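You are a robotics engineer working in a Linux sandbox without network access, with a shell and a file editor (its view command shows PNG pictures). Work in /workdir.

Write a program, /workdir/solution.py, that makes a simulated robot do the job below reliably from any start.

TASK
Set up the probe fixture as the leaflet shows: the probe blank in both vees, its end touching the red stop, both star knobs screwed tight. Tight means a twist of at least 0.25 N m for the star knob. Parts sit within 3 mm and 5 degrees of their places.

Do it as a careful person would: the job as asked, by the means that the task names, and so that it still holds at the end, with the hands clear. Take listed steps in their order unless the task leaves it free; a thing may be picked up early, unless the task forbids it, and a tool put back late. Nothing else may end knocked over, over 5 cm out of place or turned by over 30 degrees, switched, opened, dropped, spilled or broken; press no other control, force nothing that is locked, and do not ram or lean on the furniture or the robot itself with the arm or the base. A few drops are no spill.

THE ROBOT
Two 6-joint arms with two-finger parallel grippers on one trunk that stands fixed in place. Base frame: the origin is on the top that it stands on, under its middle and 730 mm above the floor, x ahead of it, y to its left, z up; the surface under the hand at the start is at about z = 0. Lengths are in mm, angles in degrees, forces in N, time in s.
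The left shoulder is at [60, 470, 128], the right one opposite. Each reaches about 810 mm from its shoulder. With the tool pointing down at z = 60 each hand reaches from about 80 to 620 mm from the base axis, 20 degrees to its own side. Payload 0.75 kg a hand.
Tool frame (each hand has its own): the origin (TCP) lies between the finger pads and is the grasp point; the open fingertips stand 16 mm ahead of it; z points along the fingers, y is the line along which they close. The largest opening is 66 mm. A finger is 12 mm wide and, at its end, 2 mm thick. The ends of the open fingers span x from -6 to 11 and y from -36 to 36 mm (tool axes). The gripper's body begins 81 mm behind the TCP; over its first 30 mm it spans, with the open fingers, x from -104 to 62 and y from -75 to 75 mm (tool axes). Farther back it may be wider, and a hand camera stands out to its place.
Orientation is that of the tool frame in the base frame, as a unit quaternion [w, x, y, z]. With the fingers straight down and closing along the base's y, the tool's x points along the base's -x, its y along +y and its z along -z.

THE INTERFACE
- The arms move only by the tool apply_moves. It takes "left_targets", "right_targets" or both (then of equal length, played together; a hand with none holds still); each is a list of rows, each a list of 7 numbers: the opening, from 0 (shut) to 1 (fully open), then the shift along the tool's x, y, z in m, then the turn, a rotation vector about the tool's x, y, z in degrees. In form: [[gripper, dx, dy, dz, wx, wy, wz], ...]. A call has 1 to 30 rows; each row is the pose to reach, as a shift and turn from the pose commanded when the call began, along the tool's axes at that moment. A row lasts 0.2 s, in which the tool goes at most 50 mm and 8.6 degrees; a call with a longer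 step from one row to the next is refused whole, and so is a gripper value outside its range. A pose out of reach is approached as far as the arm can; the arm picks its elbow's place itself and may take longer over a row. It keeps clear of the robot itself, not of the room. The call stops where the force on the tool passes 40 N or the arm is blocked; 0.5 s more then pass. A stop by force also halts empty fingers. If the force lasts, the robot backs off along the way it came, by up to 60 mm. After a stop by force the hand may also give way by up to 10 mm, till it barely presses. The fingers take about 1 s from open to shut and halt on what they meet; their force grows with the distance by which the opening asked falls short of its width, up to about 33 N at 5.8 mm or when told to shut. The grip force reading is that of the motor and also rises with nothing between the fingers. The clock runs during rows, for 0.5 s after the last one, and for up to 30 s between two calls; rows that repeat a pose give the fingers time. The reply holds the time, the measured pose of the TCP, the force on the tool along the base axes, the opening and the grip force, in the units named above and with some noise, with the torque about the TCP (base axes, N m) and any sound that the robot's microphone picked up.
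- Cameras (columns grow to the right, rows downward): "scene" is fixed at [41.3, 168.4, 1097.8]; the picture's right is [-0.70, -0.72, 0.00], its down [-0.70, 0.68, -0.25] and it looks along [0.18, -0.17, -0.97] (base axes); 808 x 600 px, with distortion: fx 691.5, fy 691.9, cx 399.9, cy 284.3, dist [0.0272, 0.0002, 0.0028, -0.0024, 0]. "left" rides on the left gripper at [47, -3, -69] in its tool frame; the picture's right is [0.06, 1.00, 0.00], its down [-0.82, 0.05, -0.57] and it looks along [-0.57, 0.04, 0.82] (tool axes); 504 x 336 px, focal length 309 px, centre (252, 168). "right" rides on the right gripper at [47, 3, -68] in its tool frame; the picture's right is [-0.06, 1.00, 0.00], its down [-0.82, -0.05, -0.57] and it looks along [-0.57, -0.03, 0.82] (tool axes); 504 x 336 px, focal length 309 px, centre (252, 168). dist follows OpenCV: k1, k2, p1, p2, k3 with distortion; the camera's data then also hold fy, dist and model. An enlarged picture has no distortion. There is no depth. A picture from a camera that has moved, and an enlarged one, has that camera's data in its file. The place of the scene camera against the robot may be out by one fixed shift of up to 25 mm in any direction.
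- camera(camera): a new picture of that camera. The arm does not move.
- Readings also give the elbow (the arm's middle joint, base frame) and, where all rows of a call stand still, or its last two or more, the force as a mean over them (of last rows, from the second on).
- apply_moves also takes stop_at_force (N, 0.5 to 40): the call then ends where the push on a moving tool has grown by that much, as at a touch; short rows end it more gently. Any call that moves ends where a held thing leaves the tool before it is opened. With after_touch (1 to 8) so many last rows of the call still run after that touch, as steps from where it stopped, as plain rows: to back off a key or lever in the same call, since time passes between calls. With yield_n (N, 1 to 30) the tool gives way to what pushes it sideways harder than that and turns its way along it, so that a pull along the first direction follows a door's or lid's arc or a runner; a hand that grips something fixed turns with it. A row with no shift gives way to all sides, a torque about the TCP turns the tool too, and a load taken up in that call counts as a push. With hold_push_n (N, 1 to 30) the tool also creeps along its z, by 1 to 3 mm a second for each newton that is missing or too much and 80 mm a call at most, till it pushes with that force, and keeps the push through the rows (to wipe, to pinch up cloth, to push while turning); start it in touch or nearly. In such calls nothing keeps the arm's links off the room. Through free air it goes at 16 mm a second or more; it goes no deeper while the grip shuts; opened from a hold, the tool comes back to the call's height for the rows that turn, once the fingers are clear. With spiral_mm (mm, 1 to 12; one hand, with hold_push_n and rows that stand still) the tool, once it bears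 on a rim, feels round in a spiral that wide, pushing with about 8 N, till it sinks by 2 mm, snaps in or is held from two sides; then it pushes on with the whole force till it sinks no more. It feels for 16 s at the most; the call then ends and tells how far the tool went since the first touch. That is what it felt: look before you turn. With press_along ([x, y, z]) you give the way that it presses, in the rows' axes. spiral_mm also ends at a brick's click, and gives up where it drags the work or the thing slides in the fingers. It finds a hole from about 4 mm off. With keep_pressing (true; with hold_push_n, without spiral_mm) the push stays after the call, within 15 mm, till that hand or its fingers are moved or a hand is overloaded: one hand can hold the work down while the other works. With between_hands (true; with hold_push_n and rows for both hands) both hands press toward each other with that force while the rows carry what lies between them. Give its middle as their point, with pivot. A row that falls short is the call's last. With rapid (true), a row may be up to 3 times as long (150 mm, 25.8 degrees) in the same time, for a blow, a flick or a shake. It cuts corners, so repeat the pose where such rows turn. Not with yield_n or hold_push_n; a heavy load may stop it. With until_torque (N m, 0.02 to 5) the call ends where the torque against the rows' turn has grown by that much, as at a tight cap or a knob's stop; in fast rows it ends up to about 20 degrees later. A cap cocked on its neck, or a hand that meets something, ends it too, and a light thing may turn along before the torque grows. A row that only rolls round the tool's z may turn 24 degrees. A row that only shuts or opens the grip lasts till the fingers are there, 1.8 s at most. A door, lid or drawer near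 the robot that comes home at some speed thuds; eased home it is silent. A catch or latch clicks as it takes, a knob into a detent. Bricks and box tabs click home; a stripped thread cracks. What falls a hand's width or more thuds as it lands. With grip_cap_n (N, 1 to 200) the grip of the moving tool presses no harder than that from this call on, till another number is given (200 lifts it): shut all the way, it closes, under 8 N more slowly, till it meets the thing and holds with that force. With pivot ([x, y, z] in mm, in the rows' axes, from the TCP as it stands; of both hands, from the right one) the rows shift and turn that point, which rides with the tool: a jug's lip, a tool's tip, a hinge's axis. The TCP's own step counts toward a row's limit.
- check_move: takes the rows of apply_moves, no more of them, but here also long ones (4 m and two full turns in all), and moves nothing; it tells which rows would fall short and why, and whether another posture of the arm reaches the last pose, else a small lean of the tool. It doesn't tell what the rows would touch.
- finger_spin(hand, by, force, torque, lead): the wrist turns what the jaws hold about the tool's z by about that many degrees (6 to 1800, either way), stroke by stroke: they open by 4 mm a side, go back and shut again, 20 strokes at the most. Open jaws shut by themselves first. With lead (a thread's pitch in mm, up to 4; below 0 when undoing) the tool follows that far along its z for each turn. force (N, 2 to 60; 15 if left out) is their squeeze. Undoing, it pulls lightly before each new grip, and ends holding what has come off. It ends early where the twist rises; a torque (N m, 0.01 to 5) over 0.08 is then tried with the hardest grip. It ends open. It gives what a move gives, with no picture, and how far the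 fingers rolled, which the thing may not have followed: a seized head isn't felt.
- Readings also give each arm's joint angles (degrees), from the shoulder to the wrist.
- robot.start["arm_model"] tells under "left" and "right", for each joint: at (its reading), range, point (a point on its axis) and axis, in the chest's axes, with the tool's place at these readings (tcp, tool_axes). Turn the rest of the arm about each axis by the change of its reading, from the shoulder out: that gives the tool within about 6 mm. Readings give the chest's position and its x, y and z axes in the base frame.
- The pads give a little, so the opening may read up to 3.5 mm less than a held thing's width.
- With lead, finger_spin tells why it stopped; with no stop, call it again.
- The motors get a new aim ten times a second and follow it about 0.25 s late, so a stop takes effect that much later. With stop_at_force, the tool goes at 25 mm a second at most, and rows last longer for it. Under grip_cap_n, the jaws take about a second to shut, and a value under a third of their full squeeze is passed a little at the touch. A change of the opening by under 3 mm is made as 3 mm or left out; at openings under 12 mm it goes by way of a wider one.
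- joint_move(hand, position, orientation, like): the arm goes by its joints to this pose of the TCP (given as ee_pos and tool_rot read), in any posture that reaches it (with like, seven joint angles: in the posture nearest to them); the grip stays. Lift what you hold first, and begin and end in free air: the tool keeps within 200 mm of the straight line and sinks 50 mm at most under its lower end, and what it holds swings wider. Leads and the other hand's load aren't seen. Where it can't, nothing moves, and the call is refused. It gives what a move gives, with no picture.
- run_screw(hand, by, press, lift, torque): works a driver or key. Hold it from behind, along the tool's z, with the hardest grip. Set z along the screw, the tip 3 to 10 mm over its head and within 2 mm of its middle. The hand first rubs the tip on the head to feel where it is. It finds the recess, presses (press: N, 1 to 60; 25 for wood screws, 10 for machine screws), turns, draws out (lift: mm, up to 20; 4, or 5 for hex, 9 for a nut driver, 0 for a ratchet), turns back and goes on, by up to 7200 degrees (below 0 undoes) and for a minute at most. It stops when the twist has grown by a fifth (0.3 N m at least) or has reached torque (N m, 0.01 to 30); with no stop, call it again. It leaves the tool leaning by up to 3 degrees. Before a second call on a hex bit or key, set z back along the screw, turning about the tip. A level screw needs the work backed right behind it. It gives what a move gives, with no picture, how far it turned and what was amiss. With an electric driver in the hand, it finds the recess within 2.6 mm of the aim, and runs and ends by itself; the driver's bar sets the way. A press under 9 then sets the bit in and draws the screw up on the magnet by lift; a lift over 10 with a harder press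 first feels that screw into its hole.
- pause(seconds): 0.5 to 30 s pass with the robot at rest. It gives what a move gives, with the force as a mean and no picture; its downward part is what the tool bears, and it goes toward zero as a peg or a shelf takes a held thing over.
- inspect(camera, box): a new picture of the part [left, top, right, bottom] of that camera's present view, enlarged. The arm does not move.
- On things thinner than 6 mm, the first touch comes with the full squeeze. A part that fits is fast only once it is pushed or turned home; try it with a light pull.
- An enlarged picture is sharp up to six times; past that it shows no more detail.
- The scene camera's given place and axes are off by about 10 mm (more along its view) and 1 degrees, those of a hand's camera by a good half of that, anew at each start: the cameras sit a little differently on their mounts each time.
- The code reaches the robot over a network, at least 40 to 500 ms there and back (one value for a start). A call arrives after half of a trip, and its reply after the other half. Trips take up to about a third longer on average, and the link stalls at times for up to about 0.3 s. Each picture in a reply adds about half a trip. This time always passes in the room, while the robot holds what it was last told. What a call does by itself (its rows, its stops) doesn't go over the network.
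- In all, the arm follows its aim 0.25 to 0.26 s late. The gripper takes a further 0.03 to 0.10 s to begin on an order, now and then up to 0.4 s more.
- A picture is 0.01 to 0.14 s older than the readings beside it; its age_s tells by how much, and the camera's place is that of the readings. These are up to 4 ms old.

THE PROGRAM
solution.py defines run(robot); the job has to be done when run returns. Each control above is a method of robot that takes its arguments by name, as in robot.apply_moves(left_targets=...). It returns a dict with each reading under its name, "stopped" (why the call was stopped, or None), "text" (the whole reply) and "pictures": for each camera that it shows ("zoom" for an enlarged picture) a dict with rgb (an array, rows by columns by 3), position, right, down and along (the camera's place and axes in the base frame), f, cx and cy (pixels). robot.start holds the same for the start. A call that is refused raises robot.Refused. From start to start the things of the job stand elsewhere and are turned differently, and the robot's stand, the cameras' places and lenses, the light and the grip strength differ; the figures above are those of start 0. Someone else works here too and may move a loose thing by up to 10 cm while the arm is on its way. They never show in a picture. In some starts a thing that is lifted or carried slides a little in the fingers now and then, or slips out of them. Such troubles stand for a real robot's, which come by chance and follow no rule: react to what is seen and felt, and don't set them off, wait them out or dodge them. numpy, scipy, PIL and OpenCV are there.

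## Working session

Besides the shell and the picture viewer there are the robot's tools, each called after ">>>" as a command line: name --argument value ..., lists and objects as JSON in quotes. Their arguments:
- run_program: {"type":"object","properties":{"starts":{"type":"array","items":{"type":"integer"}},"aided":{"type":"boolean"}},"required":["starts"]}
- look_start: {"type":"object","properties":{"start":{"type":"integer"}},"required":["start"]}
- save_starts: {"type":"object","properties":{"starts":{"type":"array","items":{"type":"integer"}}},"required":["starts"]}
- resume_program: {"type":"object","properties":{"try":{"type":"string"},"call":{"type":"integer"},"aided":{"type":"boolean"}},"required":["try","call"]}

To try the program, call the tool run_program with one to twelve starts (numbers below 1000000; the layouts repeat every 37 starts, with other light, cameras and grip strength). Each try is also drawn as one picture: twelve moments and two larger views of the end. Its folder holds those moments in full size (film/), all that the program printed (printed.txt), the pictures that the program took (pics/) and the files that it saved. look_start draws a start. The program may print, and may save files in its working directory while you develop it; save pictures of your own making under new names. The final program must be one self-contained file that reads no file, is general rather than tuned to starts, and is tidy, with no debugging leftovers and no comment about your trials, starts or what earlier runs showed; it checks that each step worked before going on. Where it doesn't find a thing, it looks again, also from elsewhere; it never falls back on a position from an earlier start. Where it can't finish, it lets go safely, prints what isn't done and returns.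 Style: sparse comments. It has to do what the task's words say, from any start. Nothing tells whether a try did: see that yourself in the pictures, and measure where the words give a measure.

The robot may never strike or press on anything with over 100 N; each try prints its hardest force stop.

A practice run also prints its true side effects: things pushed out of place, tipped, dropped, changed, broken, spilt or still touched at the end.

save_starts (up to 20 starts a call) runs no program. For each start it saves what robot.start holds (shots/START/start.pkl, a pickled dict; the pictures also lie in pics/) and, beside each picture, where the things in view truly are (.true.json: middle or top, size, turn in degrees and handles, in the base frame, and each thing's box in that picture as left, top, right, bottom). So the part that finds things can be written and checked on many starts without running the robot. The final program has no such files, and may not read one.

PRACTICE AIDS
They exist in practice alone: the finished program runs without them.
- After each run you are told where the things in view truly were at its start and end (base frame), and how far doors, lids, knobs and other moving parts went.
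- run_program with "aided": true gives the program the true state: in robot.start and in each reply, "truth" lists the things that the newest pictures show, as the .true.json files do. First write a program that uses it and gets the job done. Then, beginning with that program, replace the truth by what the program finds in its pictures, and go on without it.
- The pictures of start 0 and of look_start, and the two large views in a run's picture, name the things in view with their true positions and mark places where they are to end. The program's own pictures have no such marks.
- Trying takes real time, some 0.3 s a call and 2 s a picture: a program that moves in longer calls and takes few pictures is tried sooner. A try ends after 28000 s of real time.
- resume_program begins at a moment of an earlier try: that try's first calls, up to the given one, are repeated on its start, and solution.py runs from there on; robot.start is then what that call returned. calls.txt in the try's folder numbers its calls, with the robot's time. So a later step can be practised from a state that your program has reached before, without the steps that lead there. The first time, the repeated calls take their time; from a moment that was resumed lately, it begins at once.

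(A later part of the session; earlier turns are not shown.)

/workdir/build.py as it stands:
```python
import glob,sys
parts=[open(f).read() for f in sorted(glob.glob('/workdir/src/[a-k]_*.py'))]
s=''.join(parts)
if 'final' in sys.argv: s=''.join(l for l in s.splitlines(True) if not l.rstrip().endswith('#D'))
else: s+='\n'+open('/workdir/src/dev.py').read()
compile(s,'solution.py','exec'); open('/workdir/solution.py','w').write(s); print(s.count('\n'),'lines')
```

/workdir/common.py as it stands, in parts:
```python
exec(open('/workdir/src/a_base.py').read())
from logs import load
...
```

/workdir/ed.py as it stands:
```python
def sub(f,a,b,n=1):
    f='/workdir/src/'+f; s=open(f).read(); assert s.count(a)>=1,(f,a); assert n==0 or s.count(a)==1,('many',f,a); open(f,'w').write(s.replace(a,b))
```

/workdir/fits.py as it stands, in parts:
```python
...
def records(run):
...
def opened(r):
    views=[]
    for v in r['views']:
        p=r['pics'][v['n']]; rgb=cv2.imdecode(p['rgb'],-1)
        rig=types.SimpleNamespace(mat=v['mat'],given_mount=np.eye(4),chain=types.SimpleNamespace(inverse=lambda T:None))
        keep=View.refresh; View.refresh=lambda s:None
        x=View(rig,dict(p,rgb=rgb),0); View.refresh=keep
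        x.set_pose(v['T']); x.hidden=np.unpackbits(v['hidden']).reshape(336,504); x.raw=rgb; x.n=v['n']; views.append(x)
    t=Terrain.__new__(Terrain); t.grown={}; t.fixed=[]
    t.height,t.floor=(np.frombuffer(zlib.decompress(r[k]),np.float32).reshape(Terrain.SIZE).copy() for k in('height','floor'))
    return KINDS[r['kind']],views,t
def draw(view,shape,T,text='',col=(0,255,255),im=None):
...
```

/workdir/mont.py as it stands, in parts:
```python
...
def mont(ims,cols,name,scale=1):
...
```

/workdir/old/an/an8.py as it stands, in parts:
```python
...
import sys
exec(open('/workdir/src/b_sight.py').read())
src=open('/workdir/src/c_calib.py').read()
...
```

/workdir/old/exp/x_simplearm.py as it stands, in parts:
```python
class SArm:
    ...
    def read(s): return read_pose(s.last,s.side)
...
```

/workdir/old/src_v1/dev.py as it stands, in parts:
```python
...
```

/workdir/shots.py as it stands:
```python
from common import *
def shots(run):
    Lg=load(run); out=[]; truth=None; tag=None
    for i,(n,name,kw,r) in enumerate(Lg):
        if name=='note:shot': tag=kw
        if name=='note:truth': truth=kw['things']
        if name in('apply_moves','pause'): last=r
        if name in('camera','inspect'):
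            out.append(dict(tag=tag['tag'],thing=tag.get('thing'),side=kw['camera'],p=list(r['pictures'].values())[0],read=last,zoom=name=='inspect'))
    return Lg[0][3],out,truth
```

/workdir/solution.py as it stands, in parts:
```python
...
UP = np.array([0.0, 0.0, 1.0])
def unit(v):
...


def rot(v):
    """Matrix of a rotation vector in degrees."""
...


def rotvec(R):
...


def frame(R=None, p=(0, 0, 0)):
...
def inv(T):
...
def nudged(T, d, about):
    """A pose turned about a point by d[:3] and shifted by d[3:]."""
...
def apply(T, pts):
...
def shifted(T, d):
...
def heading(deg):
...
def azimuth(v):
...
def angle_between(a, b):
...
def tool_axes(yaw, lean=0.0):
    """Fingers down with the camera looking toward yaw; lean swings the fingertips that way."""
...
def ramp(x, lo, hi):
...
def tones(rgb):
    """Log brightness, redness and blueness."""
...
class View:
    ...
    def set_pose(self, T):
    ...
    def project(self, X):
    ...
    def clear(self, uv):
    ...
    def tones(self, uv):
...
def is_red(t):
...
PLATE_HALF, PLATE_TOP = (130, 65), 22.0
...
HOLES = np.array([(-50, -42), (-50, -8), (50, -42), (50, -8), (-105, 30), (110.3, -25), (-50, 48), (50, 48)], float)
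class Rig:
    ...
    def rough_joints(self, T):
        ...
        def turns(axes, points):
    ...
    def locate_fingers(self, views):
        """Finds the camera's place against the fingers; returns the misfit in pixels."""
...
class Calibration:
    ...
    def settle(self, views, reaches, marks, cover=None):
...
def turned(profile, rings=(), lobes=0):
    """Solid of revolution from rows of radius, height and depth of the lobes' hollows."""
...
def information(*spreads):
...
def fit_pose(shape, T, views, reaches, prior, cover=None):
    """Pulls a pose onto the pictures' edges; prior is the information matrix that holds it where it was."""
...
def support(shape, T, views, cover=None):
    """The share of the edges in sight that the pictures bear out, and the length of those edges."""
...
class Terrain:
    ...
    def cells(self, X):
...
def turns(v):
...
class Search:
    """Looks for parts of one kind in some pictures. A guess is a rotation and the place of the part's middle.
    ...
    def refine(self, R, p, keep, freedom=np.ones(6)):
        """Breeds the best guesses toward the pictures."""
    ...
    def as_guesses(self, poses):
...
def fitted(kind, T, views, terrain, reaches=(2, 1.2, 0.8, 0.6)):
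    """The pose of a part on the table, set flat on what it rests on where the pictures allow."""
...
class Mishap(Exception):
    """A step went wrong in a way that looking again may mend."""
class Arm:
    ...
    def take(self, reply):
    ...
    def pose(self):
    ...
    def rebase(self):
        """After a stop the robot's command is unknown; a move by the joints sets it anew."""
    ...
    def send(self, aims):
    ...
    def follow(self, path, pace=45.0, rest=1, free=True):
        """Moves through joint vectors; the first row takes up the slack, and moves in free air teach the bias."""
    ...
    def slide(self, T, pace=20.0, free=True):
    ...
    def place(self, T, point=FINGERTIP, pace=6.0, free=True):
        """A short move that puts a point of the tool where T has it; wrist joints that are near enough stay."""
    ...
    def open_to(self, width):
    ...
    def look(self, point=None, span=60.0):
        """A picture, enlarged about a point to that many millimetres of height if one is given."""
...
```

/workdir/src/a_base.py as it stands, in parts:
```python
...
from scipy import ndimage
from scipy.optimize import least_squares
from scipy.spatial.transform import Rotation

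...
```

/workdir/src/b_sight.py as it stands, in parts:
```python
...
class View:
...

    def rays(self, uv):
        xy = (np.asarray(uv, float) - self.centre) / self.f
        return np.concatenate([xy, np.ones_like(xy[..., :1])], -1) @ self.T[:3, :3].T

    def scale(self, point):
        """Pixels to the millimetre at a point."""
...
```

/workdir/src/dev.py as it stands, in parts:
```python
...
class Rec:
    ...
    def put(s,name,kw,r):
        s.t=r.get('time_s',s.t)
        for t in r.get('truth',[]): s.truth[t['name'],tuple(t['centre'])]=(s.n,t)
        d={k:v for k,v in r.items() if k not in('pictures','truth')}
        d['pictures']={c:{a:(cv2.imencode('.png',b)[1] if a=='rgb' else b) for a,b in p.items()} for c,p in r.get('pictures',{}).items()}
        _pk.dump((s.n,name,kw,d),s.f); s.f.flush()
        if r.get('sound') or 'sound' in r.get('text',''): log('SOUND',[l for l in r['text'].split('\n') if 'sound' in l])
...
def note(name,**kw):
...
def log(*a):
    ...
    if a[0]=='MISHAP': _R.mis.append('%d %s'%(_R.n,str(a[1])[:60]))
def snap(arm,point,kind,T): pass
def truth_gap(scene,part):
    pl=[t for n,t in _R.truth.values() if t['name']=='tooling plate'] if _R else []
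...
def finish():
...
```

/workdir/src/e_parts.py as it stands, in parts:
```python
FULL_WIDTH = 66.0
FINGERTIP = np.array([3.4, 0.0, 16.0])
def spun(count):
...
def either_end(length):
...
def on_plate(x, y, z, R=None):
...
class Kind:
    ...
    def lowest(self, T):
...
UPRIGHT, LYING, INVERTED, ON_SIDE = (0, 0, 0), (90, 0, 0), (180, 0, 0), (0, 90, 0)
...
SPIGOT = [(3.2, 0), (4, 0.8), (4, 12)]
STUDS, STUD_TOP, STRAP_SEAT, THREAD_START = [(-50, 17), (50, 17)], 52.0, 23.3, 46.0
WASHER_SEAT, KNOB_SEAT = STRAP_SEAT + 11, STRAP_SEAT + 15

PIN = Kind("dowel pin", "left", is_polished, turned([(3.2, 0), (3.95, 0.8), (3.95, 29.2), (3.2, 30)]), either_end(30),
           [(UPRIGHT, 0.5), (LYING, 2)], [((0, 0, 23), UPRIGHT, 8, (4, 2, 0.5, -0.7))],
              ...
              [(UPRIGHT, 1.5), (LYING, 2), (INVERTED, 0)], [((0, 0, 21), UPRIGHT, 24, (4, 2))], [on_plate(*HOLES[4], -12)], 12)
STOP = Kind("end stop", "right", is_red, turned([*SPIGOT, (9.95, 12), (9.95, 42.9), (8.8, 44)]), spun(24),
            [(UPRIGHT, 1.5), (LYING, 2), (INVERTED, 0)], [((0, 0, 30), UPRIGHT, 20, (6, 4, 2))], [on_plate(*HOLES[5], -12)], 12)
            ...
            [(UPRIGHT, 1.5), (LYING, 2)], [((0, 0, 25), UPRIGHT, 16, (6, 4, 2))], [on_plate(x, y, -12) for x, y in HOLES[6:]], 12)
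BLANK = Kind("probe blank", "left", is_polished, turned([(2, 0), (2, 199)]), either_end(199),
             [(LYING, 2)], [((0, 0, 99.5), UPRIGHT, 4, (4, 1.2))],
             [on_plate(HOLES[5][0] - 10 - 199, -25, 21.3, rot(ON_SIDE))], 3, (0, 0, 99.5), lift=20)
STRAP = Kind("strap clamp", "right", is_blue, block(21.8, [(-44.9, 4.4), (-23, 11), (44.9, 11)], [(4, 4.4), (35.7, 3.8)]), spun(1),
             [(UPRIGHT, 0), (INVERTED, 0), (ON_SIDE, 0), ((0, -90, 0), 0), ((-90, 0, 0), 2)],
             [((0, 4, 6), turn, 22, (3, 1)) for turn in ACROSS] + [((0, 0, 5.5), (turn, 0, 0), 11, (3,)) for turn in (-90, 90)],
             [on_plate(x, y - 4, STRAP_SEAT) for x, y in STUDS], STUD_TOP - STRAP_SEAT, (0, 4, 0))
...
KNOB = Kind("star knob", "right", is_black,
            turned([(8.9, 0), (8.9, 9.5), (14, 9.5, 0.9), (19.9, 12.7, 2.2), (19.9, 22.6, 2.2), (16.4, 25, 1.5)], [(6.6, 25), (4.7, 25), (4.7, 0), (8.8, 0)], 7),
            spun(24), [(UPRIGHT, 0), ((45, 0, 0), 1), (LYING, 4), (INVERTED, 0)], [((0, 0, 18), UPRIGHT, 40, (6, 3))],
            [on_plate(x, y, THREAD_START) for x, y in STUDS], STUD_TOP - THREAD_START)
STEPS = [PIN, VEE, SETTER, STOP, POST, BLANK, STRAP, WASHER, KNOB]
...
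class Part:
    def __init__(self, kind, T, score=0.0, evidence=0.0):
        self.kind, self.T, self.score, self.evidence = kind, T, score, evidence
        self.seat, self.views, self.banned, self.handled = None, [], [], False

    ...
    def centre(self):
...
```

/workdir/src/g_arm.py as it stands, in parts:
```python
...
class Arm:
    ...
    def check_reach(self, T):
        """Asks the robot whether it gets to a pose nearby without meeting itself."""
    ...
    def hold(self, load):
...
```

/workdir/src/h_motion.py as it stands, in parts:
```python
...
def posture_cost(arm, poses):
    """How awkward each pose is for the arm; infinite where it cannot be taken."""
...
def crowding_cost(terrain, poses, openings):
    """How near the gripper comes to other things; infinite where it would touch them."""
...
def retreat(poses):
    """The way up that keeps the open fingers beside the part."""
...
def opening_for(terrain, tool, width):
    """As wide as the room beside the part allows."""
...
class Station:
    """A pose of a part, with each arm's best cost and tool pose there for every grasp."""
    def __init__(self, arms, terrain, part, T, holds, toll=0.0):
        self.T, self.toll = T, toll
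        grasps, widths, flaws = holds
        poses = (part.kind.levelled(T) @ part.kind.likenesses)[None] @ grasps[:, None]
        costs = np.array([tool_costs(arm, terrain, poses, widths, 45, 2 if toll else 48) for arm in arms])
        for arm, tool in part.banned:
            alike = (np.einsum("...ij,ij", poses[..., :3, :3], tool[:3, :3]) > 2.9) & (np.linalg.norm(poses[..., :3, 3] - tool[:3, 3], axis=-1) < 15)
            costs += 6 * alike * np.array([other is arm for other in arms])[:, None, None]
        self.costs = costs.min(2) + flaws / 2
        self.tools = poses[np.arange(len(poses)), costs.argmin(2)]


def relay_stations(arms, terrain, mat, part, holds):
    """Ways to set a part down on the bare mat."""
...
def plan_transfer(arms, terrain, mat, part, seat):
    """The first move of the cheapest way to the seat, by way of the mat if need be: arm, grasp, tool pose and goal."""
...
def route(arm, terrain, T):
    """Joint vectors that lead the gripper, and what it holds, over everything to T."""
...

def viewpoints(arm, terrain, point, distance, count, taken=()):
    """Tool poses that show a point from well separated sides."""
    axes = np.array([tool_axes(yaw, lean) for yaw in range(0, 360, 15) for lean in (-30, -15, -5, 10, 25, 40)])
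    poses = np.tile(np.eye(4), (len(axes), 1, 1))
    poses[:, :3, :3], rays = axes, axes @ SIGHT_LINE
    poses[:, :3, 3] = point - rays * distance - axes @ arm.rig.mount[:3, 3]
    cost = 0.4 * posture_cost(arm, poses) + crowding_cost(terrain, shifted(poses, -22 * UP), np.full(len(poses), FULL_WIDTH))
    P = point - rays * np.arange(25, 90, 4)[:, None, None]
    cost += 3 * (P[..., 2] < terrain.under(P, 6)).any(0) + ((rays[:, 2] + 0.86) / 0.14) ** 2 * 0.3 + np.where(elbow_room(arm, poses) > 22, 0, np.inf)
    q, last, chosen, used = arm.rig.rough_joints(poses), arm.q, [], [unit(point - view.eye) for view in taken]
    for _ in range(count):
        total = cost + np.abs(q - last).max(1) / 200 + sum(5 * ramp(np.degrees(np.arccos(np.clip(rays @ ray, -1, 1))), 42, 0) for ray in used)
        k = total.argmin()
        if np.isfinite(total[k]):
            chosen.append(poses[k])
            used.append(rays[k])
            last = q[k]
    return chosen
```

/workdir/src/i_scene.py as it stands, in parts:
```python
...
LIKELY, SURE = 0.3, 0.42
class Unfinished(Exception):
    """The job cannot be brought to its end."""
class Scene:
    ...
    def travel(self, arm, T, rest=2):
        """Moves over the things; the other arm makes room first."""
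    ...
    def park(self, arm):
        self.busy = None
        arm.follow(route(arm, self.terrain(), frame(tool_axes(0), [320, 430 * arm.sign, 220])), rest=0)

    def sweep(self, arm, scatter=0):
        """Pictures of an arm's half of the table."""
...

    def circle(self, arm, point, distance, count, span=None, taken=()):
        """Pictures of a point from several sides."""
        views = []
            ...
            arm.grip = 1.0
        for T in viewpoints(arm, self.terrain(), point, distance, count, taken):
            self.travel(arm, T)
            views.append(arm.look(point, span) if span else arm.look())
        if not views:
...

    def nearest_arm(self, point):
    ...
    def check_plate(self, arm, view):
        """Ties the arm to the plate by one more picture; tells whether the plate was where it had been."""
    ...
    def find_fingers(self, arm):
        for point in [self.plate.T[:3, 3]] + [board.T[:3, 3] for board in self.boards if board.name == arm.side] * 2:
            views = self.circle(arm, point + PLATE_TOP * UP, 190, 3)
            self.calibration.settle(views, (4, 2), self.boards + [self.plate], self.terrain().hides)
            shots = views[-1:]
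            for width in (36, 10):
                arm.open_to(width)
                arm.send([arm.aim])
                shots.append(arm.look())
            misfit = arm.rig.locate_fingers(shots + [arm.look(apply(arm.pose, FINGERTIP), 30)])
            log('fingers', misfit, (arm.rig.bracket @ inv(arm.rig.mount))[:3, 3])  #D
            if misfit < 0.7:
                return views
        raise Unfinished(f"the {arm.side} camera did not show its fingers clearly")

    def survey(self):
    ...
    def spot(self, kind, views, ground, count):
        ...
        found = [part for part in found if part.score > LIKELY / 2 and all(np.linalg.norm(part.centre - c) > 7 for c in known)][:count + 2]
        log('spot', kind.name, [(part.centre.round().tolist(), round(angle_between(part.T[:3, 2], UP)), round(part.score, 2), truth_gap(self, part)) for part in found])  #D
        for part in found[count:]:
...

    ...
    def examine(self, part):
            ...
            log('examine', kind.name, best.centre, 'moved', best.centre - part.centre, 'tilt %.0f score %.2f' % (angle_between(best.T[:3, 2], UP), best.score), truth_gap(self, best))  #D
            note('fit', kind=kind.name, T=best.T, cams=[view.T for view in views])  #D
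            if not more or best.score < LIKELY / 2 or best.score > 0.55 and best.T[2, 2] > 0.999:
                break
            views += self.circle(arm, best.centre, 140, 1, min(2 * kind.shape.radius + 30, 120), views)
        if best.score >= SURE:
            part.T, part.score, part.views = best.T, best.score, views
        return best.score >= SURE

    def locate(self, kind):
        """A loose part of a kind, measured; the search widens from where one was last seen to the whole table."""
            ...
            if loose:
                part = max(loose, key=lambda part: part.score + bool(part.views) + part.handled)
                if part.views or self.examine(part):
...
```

```bash
cd /workdir && cat > src/j_job.py <<'E'


STOP_SHORT, KNOB_PITCH, KNOB_TORQUE = 7.0, 1.25, 0.4


class Load:
    """A part in the fingers: its pose in tool axes, and the likeness by which the grasp was planned."""

    def __init__(self, part, T, likeness, width):
        self.part, self.kind, self.T, self.likeness, self.width = part, part.kind, T, likeness, width

    @property
    def holds(self):
        return inv(self.T @ self.likeness)[None], np.array([self.width]), np.zeros(1)


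class Job(Scene):
    def gauge(self, arm):
        """Measures the part in the fingers, where it may have slid."""
        load, shape = arm.held, arm.held.kind.shape
        if arm.width < load.width - 5:
            raise Mishap(f"the {load.kind.name} left the fingers")
        view = arm.look(apply(arm.pose @ load.T, shape.centre), min(2.2 * shape.radius + 10, 100))
        view.set_pose(arm.rig.mount)
        prior = information(0.7, 1.5, 0.7, 1.2, 0.4, 1.2)
        poses = [fit_pose(shape, load.T, [view], (2, 1.2, 0.8, 0.5), prior)]
        search, spread = Search(load.kind, [view]), np.array([0, 1, 0, 1, 0, 1])
        d = self.random.normal(0, [1, 14, 1, 4, 1, 4], (1500, 6)) * spread
        R, p = search.as_guesses(load.T)
        poses += [fit_pose(shape, T, [view], (1, 0.6), prior) for T in search.refine(turns(d[:, :3]) @ R, p + d[:, 3:], 10, spread)]
        shares = np.array([support(shape, T, [view])[0] for T in poses])
        best = (shares - 0.1 * (np.arange(len(poses)) > 0)).argmax()
        log('  gauge', best, shares, apply(poses[best], load.kind.point) - apply(load.T, load.kind.point), rotvec(poses[best][:3, :3] @ load.T[:3, :3].T), 'w %.1f' % arm.width)  #D
        note_fit(load.kind, poses[best], [view], self.bare, load.T)  #D
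        if shares[best] > 0.25:
            load.T = poses[best]
        elif arm.width < max(load.width - 4, 0.8):
            raise Mishap(f"the {load.kind.name} is not in the fingers")

    def come_near(self, arm, part, tool, offset):
        """Travels to an offset from a tool pose; a pose that proves out of reach is shunned for that part."""
        try:
            self.travel(arm, shifted(tool, offset))
            arm.check_reach(tool)
        except OutOfReach:
            part.shunned.append((arm, tool))
            raise

    def reach_for(self, arm, part, tool, width):
        """Brings the open fingers round a part."""
        kind, terrain, grasp = part.kind, self.terrain(part), inv(part.T) @ tool
        arm.grip = min(opening_for(terrain, tool, width) / FULL_WIDTH, 1)
        self.come_near(arm, part, tool, 40 * retreat(tool))
        views, part.views = part.views, []
        for height in (40, 14):
            views = views + [arm.look(part.centre, min(2 * kind.shape.radius + 20, 110))]
            T = fitted(kind, part.T, views, terrain)
            share = support(kind.shape, T, views[-1:], terrain.hides)[0]
            log('  near', height, apply(T, kind.shape.centre) - part.centre, 'share %.2f' % share)  #D
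            note_fit(kind, T, views, terrain, part.T)  #D
            if share < 0.25 and height == 40:
                raise Mishap(f"the {kind.name} is no longer where it was")
            part.T, tool = T, T @ grasp
            if height == 40:
                arm.place(shifted(tool, 24 * retreat(tool)), pace=12)
                arm.place(shifted(tool, 14 * retreat(tool)))
        arm.place(shifted(tool, 5 * retreat(tool)), free=False)
        short = arm.place(tool, free=False)[2]
        log('  at grasp', apply(arm.pose, FINGERTIP) - apply(tool, FINGERTIP), 'opening %.0f' % (arm.grip * 66))  #D
        if abs(short) > 1.3:
            extra = np.clip(short, 0, 3)
            short = arm.place(shifted(tool, -extra * UP), free=False)[2] - extra
            log('  at grasp', apply(arm.pose, FINGERTIP) - apply(tool, FINGERTIP))  #D
        if short > 2.5:
            part.shunned.append((arm, tool))
            raise Mishap(f"the fingers met something beside the {kind.name}")

    def grip(self, arm, part, grasp, tool):
        kind, width = part.kind, part.kind.widths[grasp]
        likeness = inv(part.T) @ tool @ inv(kind.grasps[grasp])
        self.reach_for(arm, part, tool, width)
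        arm.open_to(0)
        T = inv(arm.pose) @ part.T
        pinch, across = apply(T @ likeness, kind.pinches[grasp]), (T @ likeness @ kind.grasps[grasp])[:3, 1]
        log('  shut w %.1f' % arm.width, 'off %.1f' % pinch[1], np.degrees(np.cross(across, [0, 1, 0])))  #D
        if not width - 5 < arm.width < width + 3:
            part.shunned.append((arm, tool))
            raise Mishap(f"the fingers did not close on the {kind.name} as they should")
        arm.hold(Load(part, nudged(T, np.r_[np.degrees(np.cross(across, [0, 1, 0])), 0, -pinch[1], 0], pinch), likeness, width))

    def release(self, arm):
        """Opens just wide enough and draws the fingers up."""
        load = arm.held
        load.part.T = arm.pose @ load.T
        arm.hold(None)
        arm.open_to(opening_for(self.terrain(load.part), arm.pose, load.width))
        arm.slide(shifted(arm.pose, 45 * retreat(arm.pose)), 12)

    def hover(self, arm, goal, rise):
        """Carries the load to above a goal; returns the likeness of the goal that suits the arm."""
        load = arm.held
        for _ in range(3):
            station = Station([arm], self.terrain(), load.part, goal, load.holds)
            if np.isfinite(station.costs[0, 0]):
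                with contextlib.suppress(OutOfReach):
                    self.come_near(arm, load.part, station.tools[0, 0], rise * UP)
                    return inv(goal) @ station.tools[0, 0] @ load.T
        raise Mishap(f"the {load.kind.name} cannot be put down as it is held")

    def set_down(self, arm, goal):
        goal = goal @ self.hover(arm, goal, 25)
        self.gauge(arm)
        tool, point = goal @ inv(arm.held.T), apply(arm.held.T, arm.held.kind.shape.centre)
        for height in (12, 4):
            arm.place(shifted(tool, height * UP), point)
        short = arm.place(shifted(tool, -0.6 * UP), point, 3, False)[2] - 0.6
        log('  set down', short, arm.reply[arm.side + '_ft_force'])  #D
        if short > 0.8:
            short = arm.place(shifted(tool, -(1 + min(short, 2)) * UP), point, 3, False)
            log('  set down', short, arm.reply[arm.side + '_ft_force'])  #D
        self.release(arm)

    def engage(self, arm, goal):
        """Lowers the load a little way onto its mate, feeling round for it; returns where it went in."""
        load, kind = arm.held, arm.held.kind
        for k, offset in enumerate([np.zeros(3)] * 2 + [2 * heading(a) for a in (0, 180, 60, 240, 120, 300)]):
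            if k < 2 or k % 2 == 0:
                self.gauge(arm)
            tool, point = shifted(goal, offset) @ inv(load.T), apply(load.T, kind.point)
            for _ in range(3):
                arm.place(shifted(tool, (kind.entry + 10) * UP), point)
                error = arm.place(shifted(tool, (kind.entry + 3) * UP), point)
                log('  over', error)  #D
                if np.hypot(*error[:2]) < 1.2:
                    break
            depth = max(kind.entry - 4, 0)
            for extra in (0, 2):
                error = arm.place(shifted(tool, (depth - extra) * UP), point, 3, False)
                log('  in', k, error - extra * UP, arm.reply[arm.side + '_ft_force'])  #D
                if error[2] - extra < 2:
                    return shifted(goal, offset)
            arm.slide(shifted(arm.pose, 16 * UP), 8)
        raise Mishap(f"the {kind.name} would not go in")

    def insert(self, arm, seat):
        """Carries the load to its seat and lowers it home, with a slight twist where it sticks."""
        load, kind = arm.held, arm.held.kind
        for looks in (1, 1, 1, 0):
            likeness = self.hover(arm, self.plate.T @ seat, kind.entry + 20)
            if not looks or self.check_plate(arm, arm.look()):
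                break
        goal = self.engage(arm, self.plate.T @ seat @ likeness)
        point = apply(load.T, kind.point)
        for turn in (0, 2.5, -2.5, 5, -5):
            tool = nudged(goal, np.r_[turn * UP, 0, 0, 0], apply(goal, kind.point)) @ inv(load.T)
            for height in (10, 5, -1):
                if apply(arm.pose, point)[2] - apply(tool, point)[2] > height + 2.5 or height < 0:
                    error = arm.place(shifted(tool, height * UP), point, 5, False)
                    log('  down', turn, height, error, arm.reply[arm.side + '_ft_force'])  #D
                    if error[2] > 2.8:
                        break
            if error[2] <= 2.8:
                break
            arm.place(shifted(arm.pose, 3 * UP), point, 3, False)
        if kind is BLANK:
            self.push_to_stop(arm)
        self.release(arm)

    def push_to_stop(self, arm):
        """Slides the held blank along the vees; tells whether the hand was held back."""
        start, way = arm.pose, self.plate.T[:3, 0]
        for length in range(4, 23, 3):
            behind = -arm.place(shifted(start, length * way + 0.3 * UP), pace=2, free=False) @ way
            log('  pushed', length, '%.1f' % behind, arm.reply[arm.side + '_ft_force'])  #D
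            if behind > 3.5:
                return True
        return False

    def measure_seated(self, arm, part, seat):
        """Looks at a part on its mate; returns how far it is from sitting right, or infinity if it is not there."""
        kind, terrain, span = part.kind, self.terrain(part), min(2 * part.kind.shape.radius + 25, 110)
        goal = self.plate.T @ seat
        goal = goal @ min(kind.likenesses, key=lambda L: np.linalg.norm(goal @ L - part.T))
        views, part.views = [arm.look(apply(goal, kind.shape.centre), span)], []
        for _ in range(2):
            views += self.circle(arm, apply(goal, kind.shape.centre), 140, 1, span, views)
            spins = spun(42)[:6] if kind is KNOB else [frame()]
            trials = [shifted(goal @ L, height * UP) for height in np.arange(0, kind.entry + 10 * (kind is KNOB) + 1, 2.0) for L in spins]
            trials.sort(key=lambda T: -support(kind.shape, T, views, terrain.hides)[0])
            trials = [fit_pose(kind.shape, T, views, (1.5, 1, 0.6), information(1, 1, 3, 1, 1, 1.5), terrain.hides) for T in trials[:5] + [goal]]
            shares = [support(kind.shape, T, views, terrain.hides)[0] for T in trials]
            T = trials[int(np.argmax(shares))]
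            off, tilt = apply(T, kind.point) - apply(goal, kind.point), np.linalg.norm(rotvec(T[:3, :3] @ goal[:3, :3].T)[:2])
            log('  seated', kind.name, off, 'tilt %.1f' % tilt, np.array(shares))  #D
            note_fit(kind, T, views, terrain, goal)  #D
            if max(shares) > 0.35:
                part.T, part.views = T, views
                return max(off[2], np.hypot(*off[:2]) - 1.5 - 4 * (kind is BLANK), tilt - 2.5)
        return np.inf

    def install(self, kind, seat):
        """Brings a loose part to a seat, or a step nearer to it; returns the part once it sits there."""
        part = self.locate(kind)
        aim = shifted(seat, [-STOP_SHORT * (kind is BLANK), 0, 0])
        goal = self.plate.T @ aim
        part.favour -= 0.4
        arm, grasp, tool, target = plan_transfer(self.arms, self.terrain(part), self.mat, part, goal)
        self.grip(arm, part, grasp, tool)
        part.favour = 1
        arm.slide(shifted(arm.pose, 50 * UP), 12)
        self.gauge(arm)
        if target is not goal:
            return self.set_down(arm, target)
        self.insert(arm, aim)
        if self.measure_seated(arm, part, seat) < (4 if kind is KNOB else 1.8):
            part.seat, part.views, part.shunned = seat, [], []
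            return part

    def seated(self, kind):
        return [part for part in self.parts if part.kind is kind and part.seat is not None]

    def gap_to_stop(self, blank):
        """Measures the blank's end where it shows against the red of the stop."""
        (stop,), line = self.seated(STOP), self.plate.T @ blank.seat
        point = apply(line, [0, 0, BLANK_LENGTH])
        views = self.circle(self.nearest_arm(point), point, 130, 2, 36, facing=line[:3, 2])
        stop.T = fit_pose(STOP.shape, stop.T, views, (1, 0.6, 0.4), information(0.5, 0.5, 1, 1, 1, 0.5), self.terrain(stop).hides)
        line = fit_pose(BLANK.shape, line, views, (1, 0.6, 0.4), information(0.1, 0.1, 0.1, 0.7, 0.7, 0.3), self.terrain(blank).hides)
        gaps = []
        for view in views:
            axis = apply(line, np.arange(BLANK_LENGTH - 12, BLANK_LENGTH + 3, 0.1)[:, None] * UP)
            across = unit(np.cross(view.eye - point, line[:3, 2]))
            strip = axis + 2 * np.cross(line[:3, 2], across) + np.linspace(-0.7, 0.7, 5)[:, None, None] * across
            red = is_red(view.tones(view.project(strip))).mean(0)
            end = axis[np.argmin(np.cumsum(red - 0.5))]
            gaps.append(np.linalg.norm((end - apply(stop.T, [0, 0, 33]))[:2]) - STOP_RADIUS)
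        log('gap', np.array(gaps), [round(float(unit(point - view.eye) @ line[:3, 2]), 2) for view in views])  #D
        note_fit(BLANK, line, views, self.bare, stop.T)  #D
        return np.mean(gaps)

    def butt(self, blank):
        """Tells whether the blank's end touches the stop, after a push if it is not seen to."""
        if abs(self.gap_to_stop(blank)) < 0.7:
            return True
        station = Station(self.arms, self.terrain(blank), blank, blank.T, (BLANK.grasps, BLANK.widths, BLANK.flaws))
        a, grasp = np.unravel_index(station.costs.argmin(), station.costs.shape)
        if not np.isfinite(station.costs[a, grasp]):
            return False
        arm = self.arms[a]
        blank.views = self.circle(arm, blank.centre, 140, 1, 70)
        self.grip(arm, blank, grasp, station.tools[a, grasp])
        try:
            return self.push_to_stop(arm)
        finally:
            self.release(arm)

    def spinning_pose(self, knob):
        """The arm and the tool pose, along the knob's axis, that leave most room for the strokes."""
        terrain, best = self.terrain(knob), (np.inf,)
        for arm in self.arms:
            out = azimuth(knob.centre - arm.chain.shoulder)
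            for lean in (0, 3, 6):
                axes = [rot(-lean * heading(out + 90)) @ tool_axes(out + yaw) for yaw in range(0, 360, 15)]
                tools = np.array([frame(R, apply(knob.T, [0, 0, 12]) - 16 * R[:, 2]) for R in axes])
                crowding = np.minimum(crowding_cost(terrain, shifted(tools, -8 * UP), np.full(len(tools), 50.0)), 10)
                cost = posture_cost(arm, tools) + ndimage.uniform_filter1d(crowding, 13, mode="wrap") + lean / 2
                cost += (arm.rig.rough_joints(tools)[:, 5] / 120) ** 2 + 2 * sum(other is arm for other, _ in knob.shunned)
                best = min(best, (cost.min(), arm, tools[cost.argmin()]), key=lambda choice: choice[0])
        if not np.isfinite(best[0]):
            raise Unfinished("a star knob is out of reach for turning")
        log('tighten', best[1].side, '%.2f' % best[0], best[1].rig.rough_joints(best[2]))  #D
        return best[1:]

    def spin(self, arm):
        """Screws in the knob between the fingers; tells whether the twist rose twice with no more turning between."""
        crept, stood = 0.0, False
        for _ in range(8):
            height = arm.pose[2, 3]
            arm.take(arm.robot.finger_spin(hand=arm.side, by=900, force=25, lead=KNOB_PITCH, torque=KNOB_TORQUE))
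            rolled, stop = arm.reply["fingers rolled"], arm.reply["stopped"]
            crept += height - arm.pose[2, 3] - rolled / 360 * KNOB_PITCH
            log('  spin', rolled, arm.reply['strokes'], stop and stop[:40], 'crept %.1f' % crept, 'w %.1f' % arm.width, arm.q)  #D
            if abs(crept) > 5 or stop and "torque" not in stop:
                break
            if stop and stood and rolled < 45:
                return True
            stood = bool(stop)
        return False

    def tighten(self, knob):
        arm, tool = self.spinning_pose(knob)
        knob.views = knob.views or self.circle(arm, knob.centre, 140, 1, 70)
        self.reach_for(arm, knob, tool, 39)
        tight = self.spin(arm)
        arm.open_to(max(arm.width, 58))
        arm.rebase()
        arm.slide(shifted(arm.pose, 45 * UP), 12)
        return self.measure_seated(arm, knob, shifted(knob.seat, (KNOB_SEAT - THREAD_START) * UP)) < 1.5 and tight

    def recover(self, arm):
        """Sets down what the arm still holds and lifts it clear."""
        for _ in range(3):
            with contextlib.suppress(Mishap):
                load = arm.held
                if load and arm.width > max(load.width - 5, 0.8):
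                    arm.slide(shifted(arm.pose, 35 * UP), 10, False)
                    self.gauge(arm)
                    stations = relay_stations([arm], self.terrain(), self.mat, load.part, load.holds)
                    stations.append(Station([arm], self.terrain(), load.part, load.part.T, load.holds, 12))
                    self.set_down(arm, min(stations, key=lambda station: station.costs[0, 0] + station.toll).T)
                break
        if arm.held:
            part, T = arm.held.part, arm.pose @ arm.held.T
            part.T = shifted(T, (self.bare.floor[self.bare.cells(T[:3, 3])] - part.kind.lowest(T)) * UP)
            arm.hold(None)
        with contextlib.suppress(Mishap):
            if arm.grip == 0:
                arm.open_to(arm.width + 12)
            if apply(arm.pose, FINGERTIP)[2] < 100:
                arm.slide(shifted(arm.pose, 40 * retreat(arm.pose)), 12, False)

    def persist(self, tries, step, *details):
        """Repeats a step until it has worked; after a mishap the hand is freed and things are looked at anew."""
        trouble = "the step did not work"
        for _ in range(tries):
            try:
                if result := step(*details):
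                    return result
            except (Mishap, self.arms[0].robot.Refused) as mishap:
                log('MISHAP', mishap)  #D
                trouble = str(mishap)
                for part in self.parts:
                    part.views = []
                if self.busy:
                    self.recover(self.busy)
        raise Unfinished(trouble)


def run(robot):
    robot = Rec(robot)  #D
    job = Job(robot)
    left = [f"{kind.name} {k + 1} of {len(kind.seats)}" for kind in STEPS for k in range(len(kind.seats))]
    try:
        job.survey()
        for kind in STEPS:
            if kind in (STRAP, KNOB):
                job.persist(4, job.butt, *job.seated(BLANK))
            for seat in kind.seats:
                part = job.persist(16, job.install, kind, seat)
                if kind is KNOB:
                    job.persist(6, job.tighten, part)
                left.pop(0)
        print("The probe fixture is set up.")
    except (Unfinished, Mishap, robot.Refused) as reason:
        print(f"Stopped: {reason}. Not done: {', '.join(left)}.")
    for arm in job.arms:
        with contextlib.suppress(Mishap, robot.Refused):
            job.recover(arm)
            job.park(arm)
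    finish()  #D
E
python - <<'E'
from ed import sub
sub('h_motion.py','part.banned','part.shunned')
sub('e_parts.py','self.seat, self.views, self.banned, self.handled = None, [], [], False','self.seat, self.views, self.shunned, self.favour = None, [], [], 0.0')
sub('e_parts.py','''WASHER_SEAT, KNOB_SEAT = STRAP_SEAT + 11, STRAP_SEAT + 15
''','''WASHER_SEAT, KNOB_SEAT = STRAP_SEAT + 11, STRAP_SEAT + 15
BLANK_LENGTH, STOP_RADIUS = 199.0, 9.95
''')
sub('e_parts.py','turned([*SPIGOT, (9.95, 12), (9.95, 42.9), (8.8, 44)])','turned([*SPIGOT, (STOP_RADIUS, 12), (STOP_RADIUS, 42.9), (8.8, 44)])')
sub('e_parts.py','''turned([(2, 0), (2, 199)]), either_end(199),
             [(LYING, 2)], [((0, 0, 99.5), UPRIGHT, 4, (4, 1.2))],
             [on_plate(HOLES[5][0] - 10 - 199, -25, 21.3, rot(ON_SIDE))], 3, (0, 0, 99.5), lift=20)''','''turned([(2, 0), (2, BLANK_LENGTH)]), either_end(BLANK_LENGTH),
             [(LYING, 2)], [(BLANK_LENGTH / 2 * UP, UPRIGHT, 4, (4, 1.2))],
             [on_plate(HOLES[5][0] - STOP_RADIUS - BLANK_LENGTH, -25, 21.3, rot(ON_SIDE))], 3, BLANK_LENGTH / 2 * UP, lift=20)''')
sub('h_motion.py','''def viewpoints(arm, terrain, point, distance, count, taken=()):
    """Tool poses that show a point from well separated sides."""''','''def viewpoints(arm, terrain, point, distance, count, taken=(), facing=None):
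    """Tool poses that show a point from well separated sides, all roughly facing one way if that is given."""''')
sub('h_motion.py','''    q, last, chosen, used =''','''    if facing is not None:
        cost += 12 * ramp(rays @ facing, 0.35, 0.1)
    q, last, chosen, used =''')
sub('i_scene.py','def circle(self, arm, point, distance, count, span=None, taken=()):','def circle(self, arm, point, distance, count, span=None, taken=(), facing=None):')
sub('i_scene.py','''        for T in viewpoints(arm, self.terrain(), point, distance, count, taken):
            self.travel(arm, T)
''','''        for T in viewpoints(arm, self.terrain(), point, distance, count, taken, facing):
            with contextlib.suppress(OutOfReach):
                self.travel(arm, T)
''')
sub('i_scene.py','''        self.busy = None
        arm.follow(route(arm, self.terrain(), frame(tool_axes(0), [320, 430 * arm.sign, 220])), rest=0)
''','''        arm.follow(route(arm, self.terrain(), frame(tool_axes(0), [320, 430 * arm.sign, 220])), rest=0)
        self.busy = None
''')
sub('i_scene.py','''part.score + bool(part.views) + part.handled''','''part.score + bool(part.views) + part.favour''')
sub('i_scene.py','''            note('fit', kind=kind.name, T=best.T, cams=[view.T for view in views])  #D
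''','''            note_fit(kind, best.T, views, search.terrain, part.T)  #D
''')
sub('i_scene.py','''        if best.score >= SURE:
            part.T, part.score, part.views = best.T, best.score, views
        return best.score >= SURE
''','''        twins = [other for other in self.parts if other is not part and np.linalg.norm(other.centre - best.centre) < 7]
        if best.score < SURE or any(other.seat is not None for other in twins):
            return False
        self.parts = [other for other in self.parts if other not in twins or other.kind is not kind]
        part.T, part.score, part.views = best.T, best.score, views
        return True
''')
sub('i_scene.py','''[(part.centre.round().tolist(), round(angle_between(part.T[:3, 2], UP)), round(part.score, 2), truth_gap(self, part)) for part in found])''','''' '.join('%s t%.0f s%.2f %s;' % (part.centre.round(), angle_between(part.T[:3, 2], UP), part.score, truth_gap(self, part)) for part in found))''')
sub('dev.py','''def snap(arm,point,kind,T): pass
''','''def note_fit(kind,T,views,terrain,prior):
    import zlib
    note('fit',where=_sys._getframe(1).f_code.co_name,kind=kind.name,T=T,prior=prior,
         views=[dict(n=v.n,T=v.T,mat=v.rig.mat,hidden=zlib.compress(np.packbits(v.hidden).tobytes(),1)) for v in views],
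         height=zlib.compress(terrain.height.tobytes(),1),floor=zlib.compress(terrain.floor.tobytes(),1))
''')
E
sed -i "s/x.hidden=np.unpackbits(v\['hidden'\])/x.hidden=np.unpackbits(np.frombuffer(zlib.decompress(v['hidden']),np.uint8) if isinstance(v['hidden'],bytes) else v['hidden'])/" fits.py
python build.py && python -m pyflakes solution.py 2>&1 | head; grep -n "banned\|handled\|\.gain\|reaches(" src/*.py
```

```text
2070 lines
python3.13: No module named pyflakes
```

```bash
cd /workdir && python - <<'E'
from ed import sub
sub('i_scene.py','''            views = self.circle(arm, point + PLATE_TOP * UP, 190, 3)
            self.calibration.settle(views, (4, 2), self.boards + [self.plate], self.terrain().hides)
            shots = views[-1:]
            for width in (36, 10):
                arm.open_to(width)
                arm.send([arm.aim])
                shots.append(arm.look())
            misfit = arm.rig.locate_fingers(shots + [arm.look(apply(arm.pose, FINGERTIP), 30)])
            log('fingers', misfit, (arm.rig.bracket @ inv(arm.rig.mount))[:3, 3])  #D
            if misfit < 0.7:
                return views
''','''            with contextlib.suppress(Mishap):
                views = self.circle(arm, point + PLATE_TOP * UP, 190, 3)
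                self.calibration.settle(views, (4, 2), self.boards + [self.plate], self.terrain().hides)
                shots = views[-1:]
                for width in (36, 10):
                    arm.open_to(width)
                    arm.send([arm.aim])
                    shots.append(arm.look())
                misfit = arm.rig.locate_fingers(shots + [arm.look(apply(arm.pose, FINGERTIP), 30)])
                log('fingers', misfit, (arm.rig.bracket @ inv(arm.rig.mount))[:3, 3])  #D
                if misfit < 0.7:
                    return
''')
sub('i_scene.py','''            arm.rebase()
            self.park(arm)
''','''            arm.rebase()
            with contextlib.suppress(Mishap):
                self.park(arm)
''')
E
cat > lint.py <<'E'
import ast,builtins,symtable,re
s=open('solution.py').read(); t=symtable.symtable(s,'s','exec')
G={x.get_name() for x in t.get_symbols() if x.is_assigned() or x.is_imported() or x.is_namespace()}
def walk(t):
    for x in t.get_symbols():
        if x.is_global() and x.is_referenced() and x.get_name() not in G and not hasattr(builtins,x.get_name()): print('undefined',x.get_name(),'in',t.get_name())
        if t.get_type()=='function' and x.is_local() and not x.is_referenced() and x.get_name() not in('_','self','.0') and not any(x.get_name() in [y.get_name() for y in c.get_symbols()] for c in t.get_children()): print('unused local',x.get_name(),'in',t.get_name())
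    for c in t.get_children(): walk(c)
walk(t)
for g in sorted(G):
    if len(re.findall(r'\b'+g+r'\b',s))<2 and g!='run': print('unused',g)
tree=ast.parse(s)
defs={n.name for n in ast.walk(tree) if isinstance(n,ast.FunctionDef)}
stored={n.attr for n in ast.walk(tree) if isinstance(n,ast.Attribute) and isinstance(n.ctx,ast.Store)}|{x.id for c in ast.walk(tree) if isinstance(c,ast.ClassDef) for n in c.body if isinstance(n,ast.Assign) for tg in n.targets for x in ast.walk(tg) if isinstance(x,ast.Name)}
loaded={n.attr for n in ast.walk(tree) if isinstance(n,ast.Attribute) and isinstance(n.ctx,ast.Load)}
for n in ast.walk(tree):
    if isinstance(n,ast.Attribute) and isinstance(n.value,ast.Name) and n.value.id in('self','arm','part','job','load','kind','view','knob','blank','station') and n.attr not in defs|stored: print('attr?',n.value.id,n.attr,n.lineno)
print('never read:',sorted((stored|{d for d in defs if d not in G})-loaded-{'__init__'}))
E
python build.py && python lint.py
cat > t_gap.py <<'E'
from fits import *
R=records('012_start7')
for r in R:
    if 440<r['n']<456: print(r['n'],r['where'],r['kind'],[v['n'] for v in r['views']])
E
python t_gap.py
```

```text
2072 lines
unused local edge in edge_gaps
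unused local masses in weight_torques
unused local views in forget
unused local k in genexpr
unused local size in crowns
unused local u in block
unused local v in block
unused local length in either_end
unused local T in near
unused local turn in straight
unused local terrain in __init__
unused local widths in __init__
unused local arm in __init__
unused local robot in __init__
unused local point in nearest_arm
unused local terrain in find_plate
unused local holes in find_plate
unused local known in spot
unused local spins in measure_seated
unused local kind in seated
unused local out in spinning_pose
unused local part in truth_gap
unused local G in truth_gap
unused local n in truth_gap
unused least_squares
never read: ['__getattr__', 'call', 'marks', 'rays', 'shifts']
448 measure_seated probe blank [446, 448]
452 gap_to_stop probe blank [450, 452]
```

```bash
cd /workdir && export OMP_NUM_THREADS=1 && python - <<'E'
from ed import sub
sub('a_base.py','from scipy.optimize import least_squares\n','')
sub('b_sight.py','''    def rays(self, uv):
        xy = (np.asarray(uv, float) - self.centre) / self.f
        return np.concatenate([xy, np.ones_like(xy[..., :1])], -1) @ self.T[:3, :3].T

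''','')
E
python build.py; cat > t_gap.py <<'E'
from fits import *
ims=[]
for run in ('012_start7','012_start18'):
  for r in records(run):
    if r['where']=='gap_to_stop':
        kind,views,t=opened(r)
        j=Job.__new__(Job); P=r['plate']; j.plate=types.SimpleNamespace(T=P)
        stop=Part(STOP,P@STOP.seats[0]); stop.seat=STOP.seats[0]; b=Part(BLANK,P@BLANK.seats[0]); b.seat=BLANK.seats[0]
        j.parts=[stop,b]; j.circle=lambda *a,**k:views; j.nearest_arm=lambda p:None; j.bare=t
        j.terrain=lambda p=None: types.SimpleNamespace(hides=None)
        print(j.gap_to_stop(b))
        ims+=[draw(v,STOP.shape,stop.T) for v in views]
mont(ims,2,'tmp/m.png',1)
E
python t_gap.py
```

```text
2067 lines
gap [0.97 5.27] [-0.11, -0.53]
3.1182158495225067
gap [1.26 0.76] [0.15, 0.51]
1.0147653295623602
```

View /workdir/tmp/m.png

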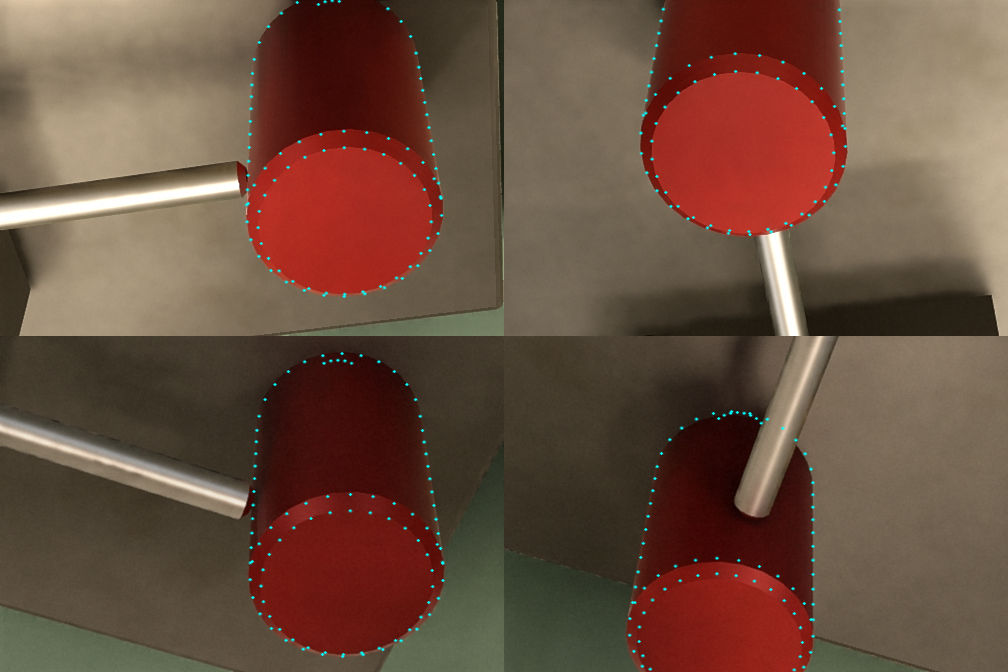

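```bash
cd /workdir && export OMP_NUM_THREADS=1 && python - <<'E'
from ed import sub
sub('e_parts.py','BLANK_LENGTH, STOP_RADIUS = 199.0, 9.95','BLANK_LENGTH, BLANK_CHAMFER, STOP_RADIUS = 200.0, 0.7, 9.95')
sub('e_parts.py','turned([(2, 0), (2, BLANK_LENGTH)])','turned([(2, BLANK_CHAMFER), (2, BLANK_LENGTH - BLANK_CHAMFER)])')
sub('j_job.py','[:2]) - STOP_RADIUS)','[:2]) - STOP_RADIUS - BLANK_CHAMFER)')
sub('j_job.py','if abs(self.gap_to_stop(blank)) < 0.7:','if abs(self.gap_to_stop(blank)) < 0.8:')
E
python build.py; python t_gap.py; python lint.py | grep -v "unused local"; cat det2.py; /usr/bin/time -v python det2.py 9 2>&1 | grep -E "Maximum res|Elapsed|spot|^ *[a-z]" | head -20; free -m
```

```text
2067 lines
gap [0.24 4.64] [-0.11, -0.53]
2.443424670724343
gap [0.56 0.06] [0.15, 0.51]
0.3064175257441397
never read: ['__getattr__', 'call', 'marks', 'shifts']
"""survey + close-up detection on the 007 dataset"""
import sys,types,pickle
from shots import shots
from mont import mont
exec(open('/workdir/solution.py').read())
exec(open('/workdir/fits.py').read().split("def draw")[1].split("if __name__")[0].join(['def draw','']))
TR=pickle.load(open('/workdir/tmp/truth37.pkl','rb'))
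def scene_for(st):
    start,sh,truth=shots('007_start%d'%st if st>4 or st==0 else '007_start%d'%st)
    S=Job(types.SimpleNamespace(start=start)); arms={a.side:a for a in S.arms}
    def V(s):
        v=View(arms[s['side']].rig,s['p'],s['read'][s['side']+'_width']); v.raw=s['p']['rgb']; return v
    sweeps={}
    for side,arm in arms.items():
        views=[V(s) for s in sh if s['side']==side and s['tag'] in('survey','plate')]
        S.sweep=lambda a,sc=0:views
        sweeps[side]=S.find_board(arm)
    views=sweeps['left']+sweeps['right']; assert S.find_plate(views)
    S.calibration.settle(views,(3,2),S.boards+[S.plate]); S.mat=ground_map(views,is_mat)
    S.leaflets=[find_leaflet(S.bare,ground_map(views,is_paper),S.mat)]; S.rebuild()
    for side,arm in arms.items():
        f=[V(s) for s in sh if s['side']==side and s['tag']=='finger']; log('fingers',arm.rig.locate_fingers(f[:5]))
    for v in views: v.refresh()
    G=S.plate.T@inv(frame(rot([0,0,TR[st][0]['yaw']]),[*TR[st][0]['centre'][:2],0]))
    return S,sweeps,sh,V,G
def tg(st,G,part):
    d=[(np.linalg.norm(apply(G,t['centre'])-part.centre),t['tilt']) for t in TR[st] if part.kind.name.split()[-1] in t['name']]
    return min(d or [(999,0)])
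if __name__=='__main__':
  for st in map(int,sys.argv[1:]):
    msgs=[]; log=lambda *a: msgs.append(a)
    S,sweeps,sh,V,G=scene_for(st); t0=time.process_time()
    out='%d %s'%(st,' '.join('%.2f'%m[-1] for m in msgs))
    X=S.bare.grid()
    for kind in EASIEST_FIRST:
        half=(X[...,1]*(1 if kind.side=='left' else -1)>30)&(S.mat<0.85)&(S.bare.floor<PLATE_TOP)
        S.spot(kind,sweeps[kind.side],X[half],len(kind.seats))
        out+=' | '+kind.name.split()[-1]+''.join(' %d'%(100*p.score)+('' if tg(st,G,p)[0]<6 else '?')+('' if p.T[2,2]>.99 or kind is BLANK or kind is PIN and p.T[2,2]<-.99 else '@%d'%angle_between(p.T[:3,2],UP)) for p in S.parts if p.kind is kind)
    print(out,'%.0fs'%(time.process_time()-t0),flush=True)
               total        used        free      shared  buff/cache   available
Mem:            3984         353        3429          13         425        3631
Swap:              0           0           0
```

```bash
cd /workdir && export OMP_NUM_THREADS=1 && cat >> det2.py <<'E'
  import resource; print('MB',resource.getrusage(0).ru_maxrss/1024)
E
python det2.py 9
```

```text
9 0.90 0.89 0.94 0.18 0.14 | block 53 53 | blank 51 | pin 62 53 44@10 37 | stop 57 | setter 35 | clamp 69 66 | knob 58? 53?@51 | post 55@124 52 25? 22? | washer 77 75 54s
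MB 287.07421875
```

```bash
cd /workdir && python - <<'E'
from ed import sub
sub('dev.py',"""        d['pictures']=""","""        d['true']=[(t['name'],t['centre'],t.get('tilt'),t.get('yaw')) for t in r.get('truth',[])] if r.get('pictures') else []
        d['pictures']=""")
E
python build.py
```

```text
2068 lines
```

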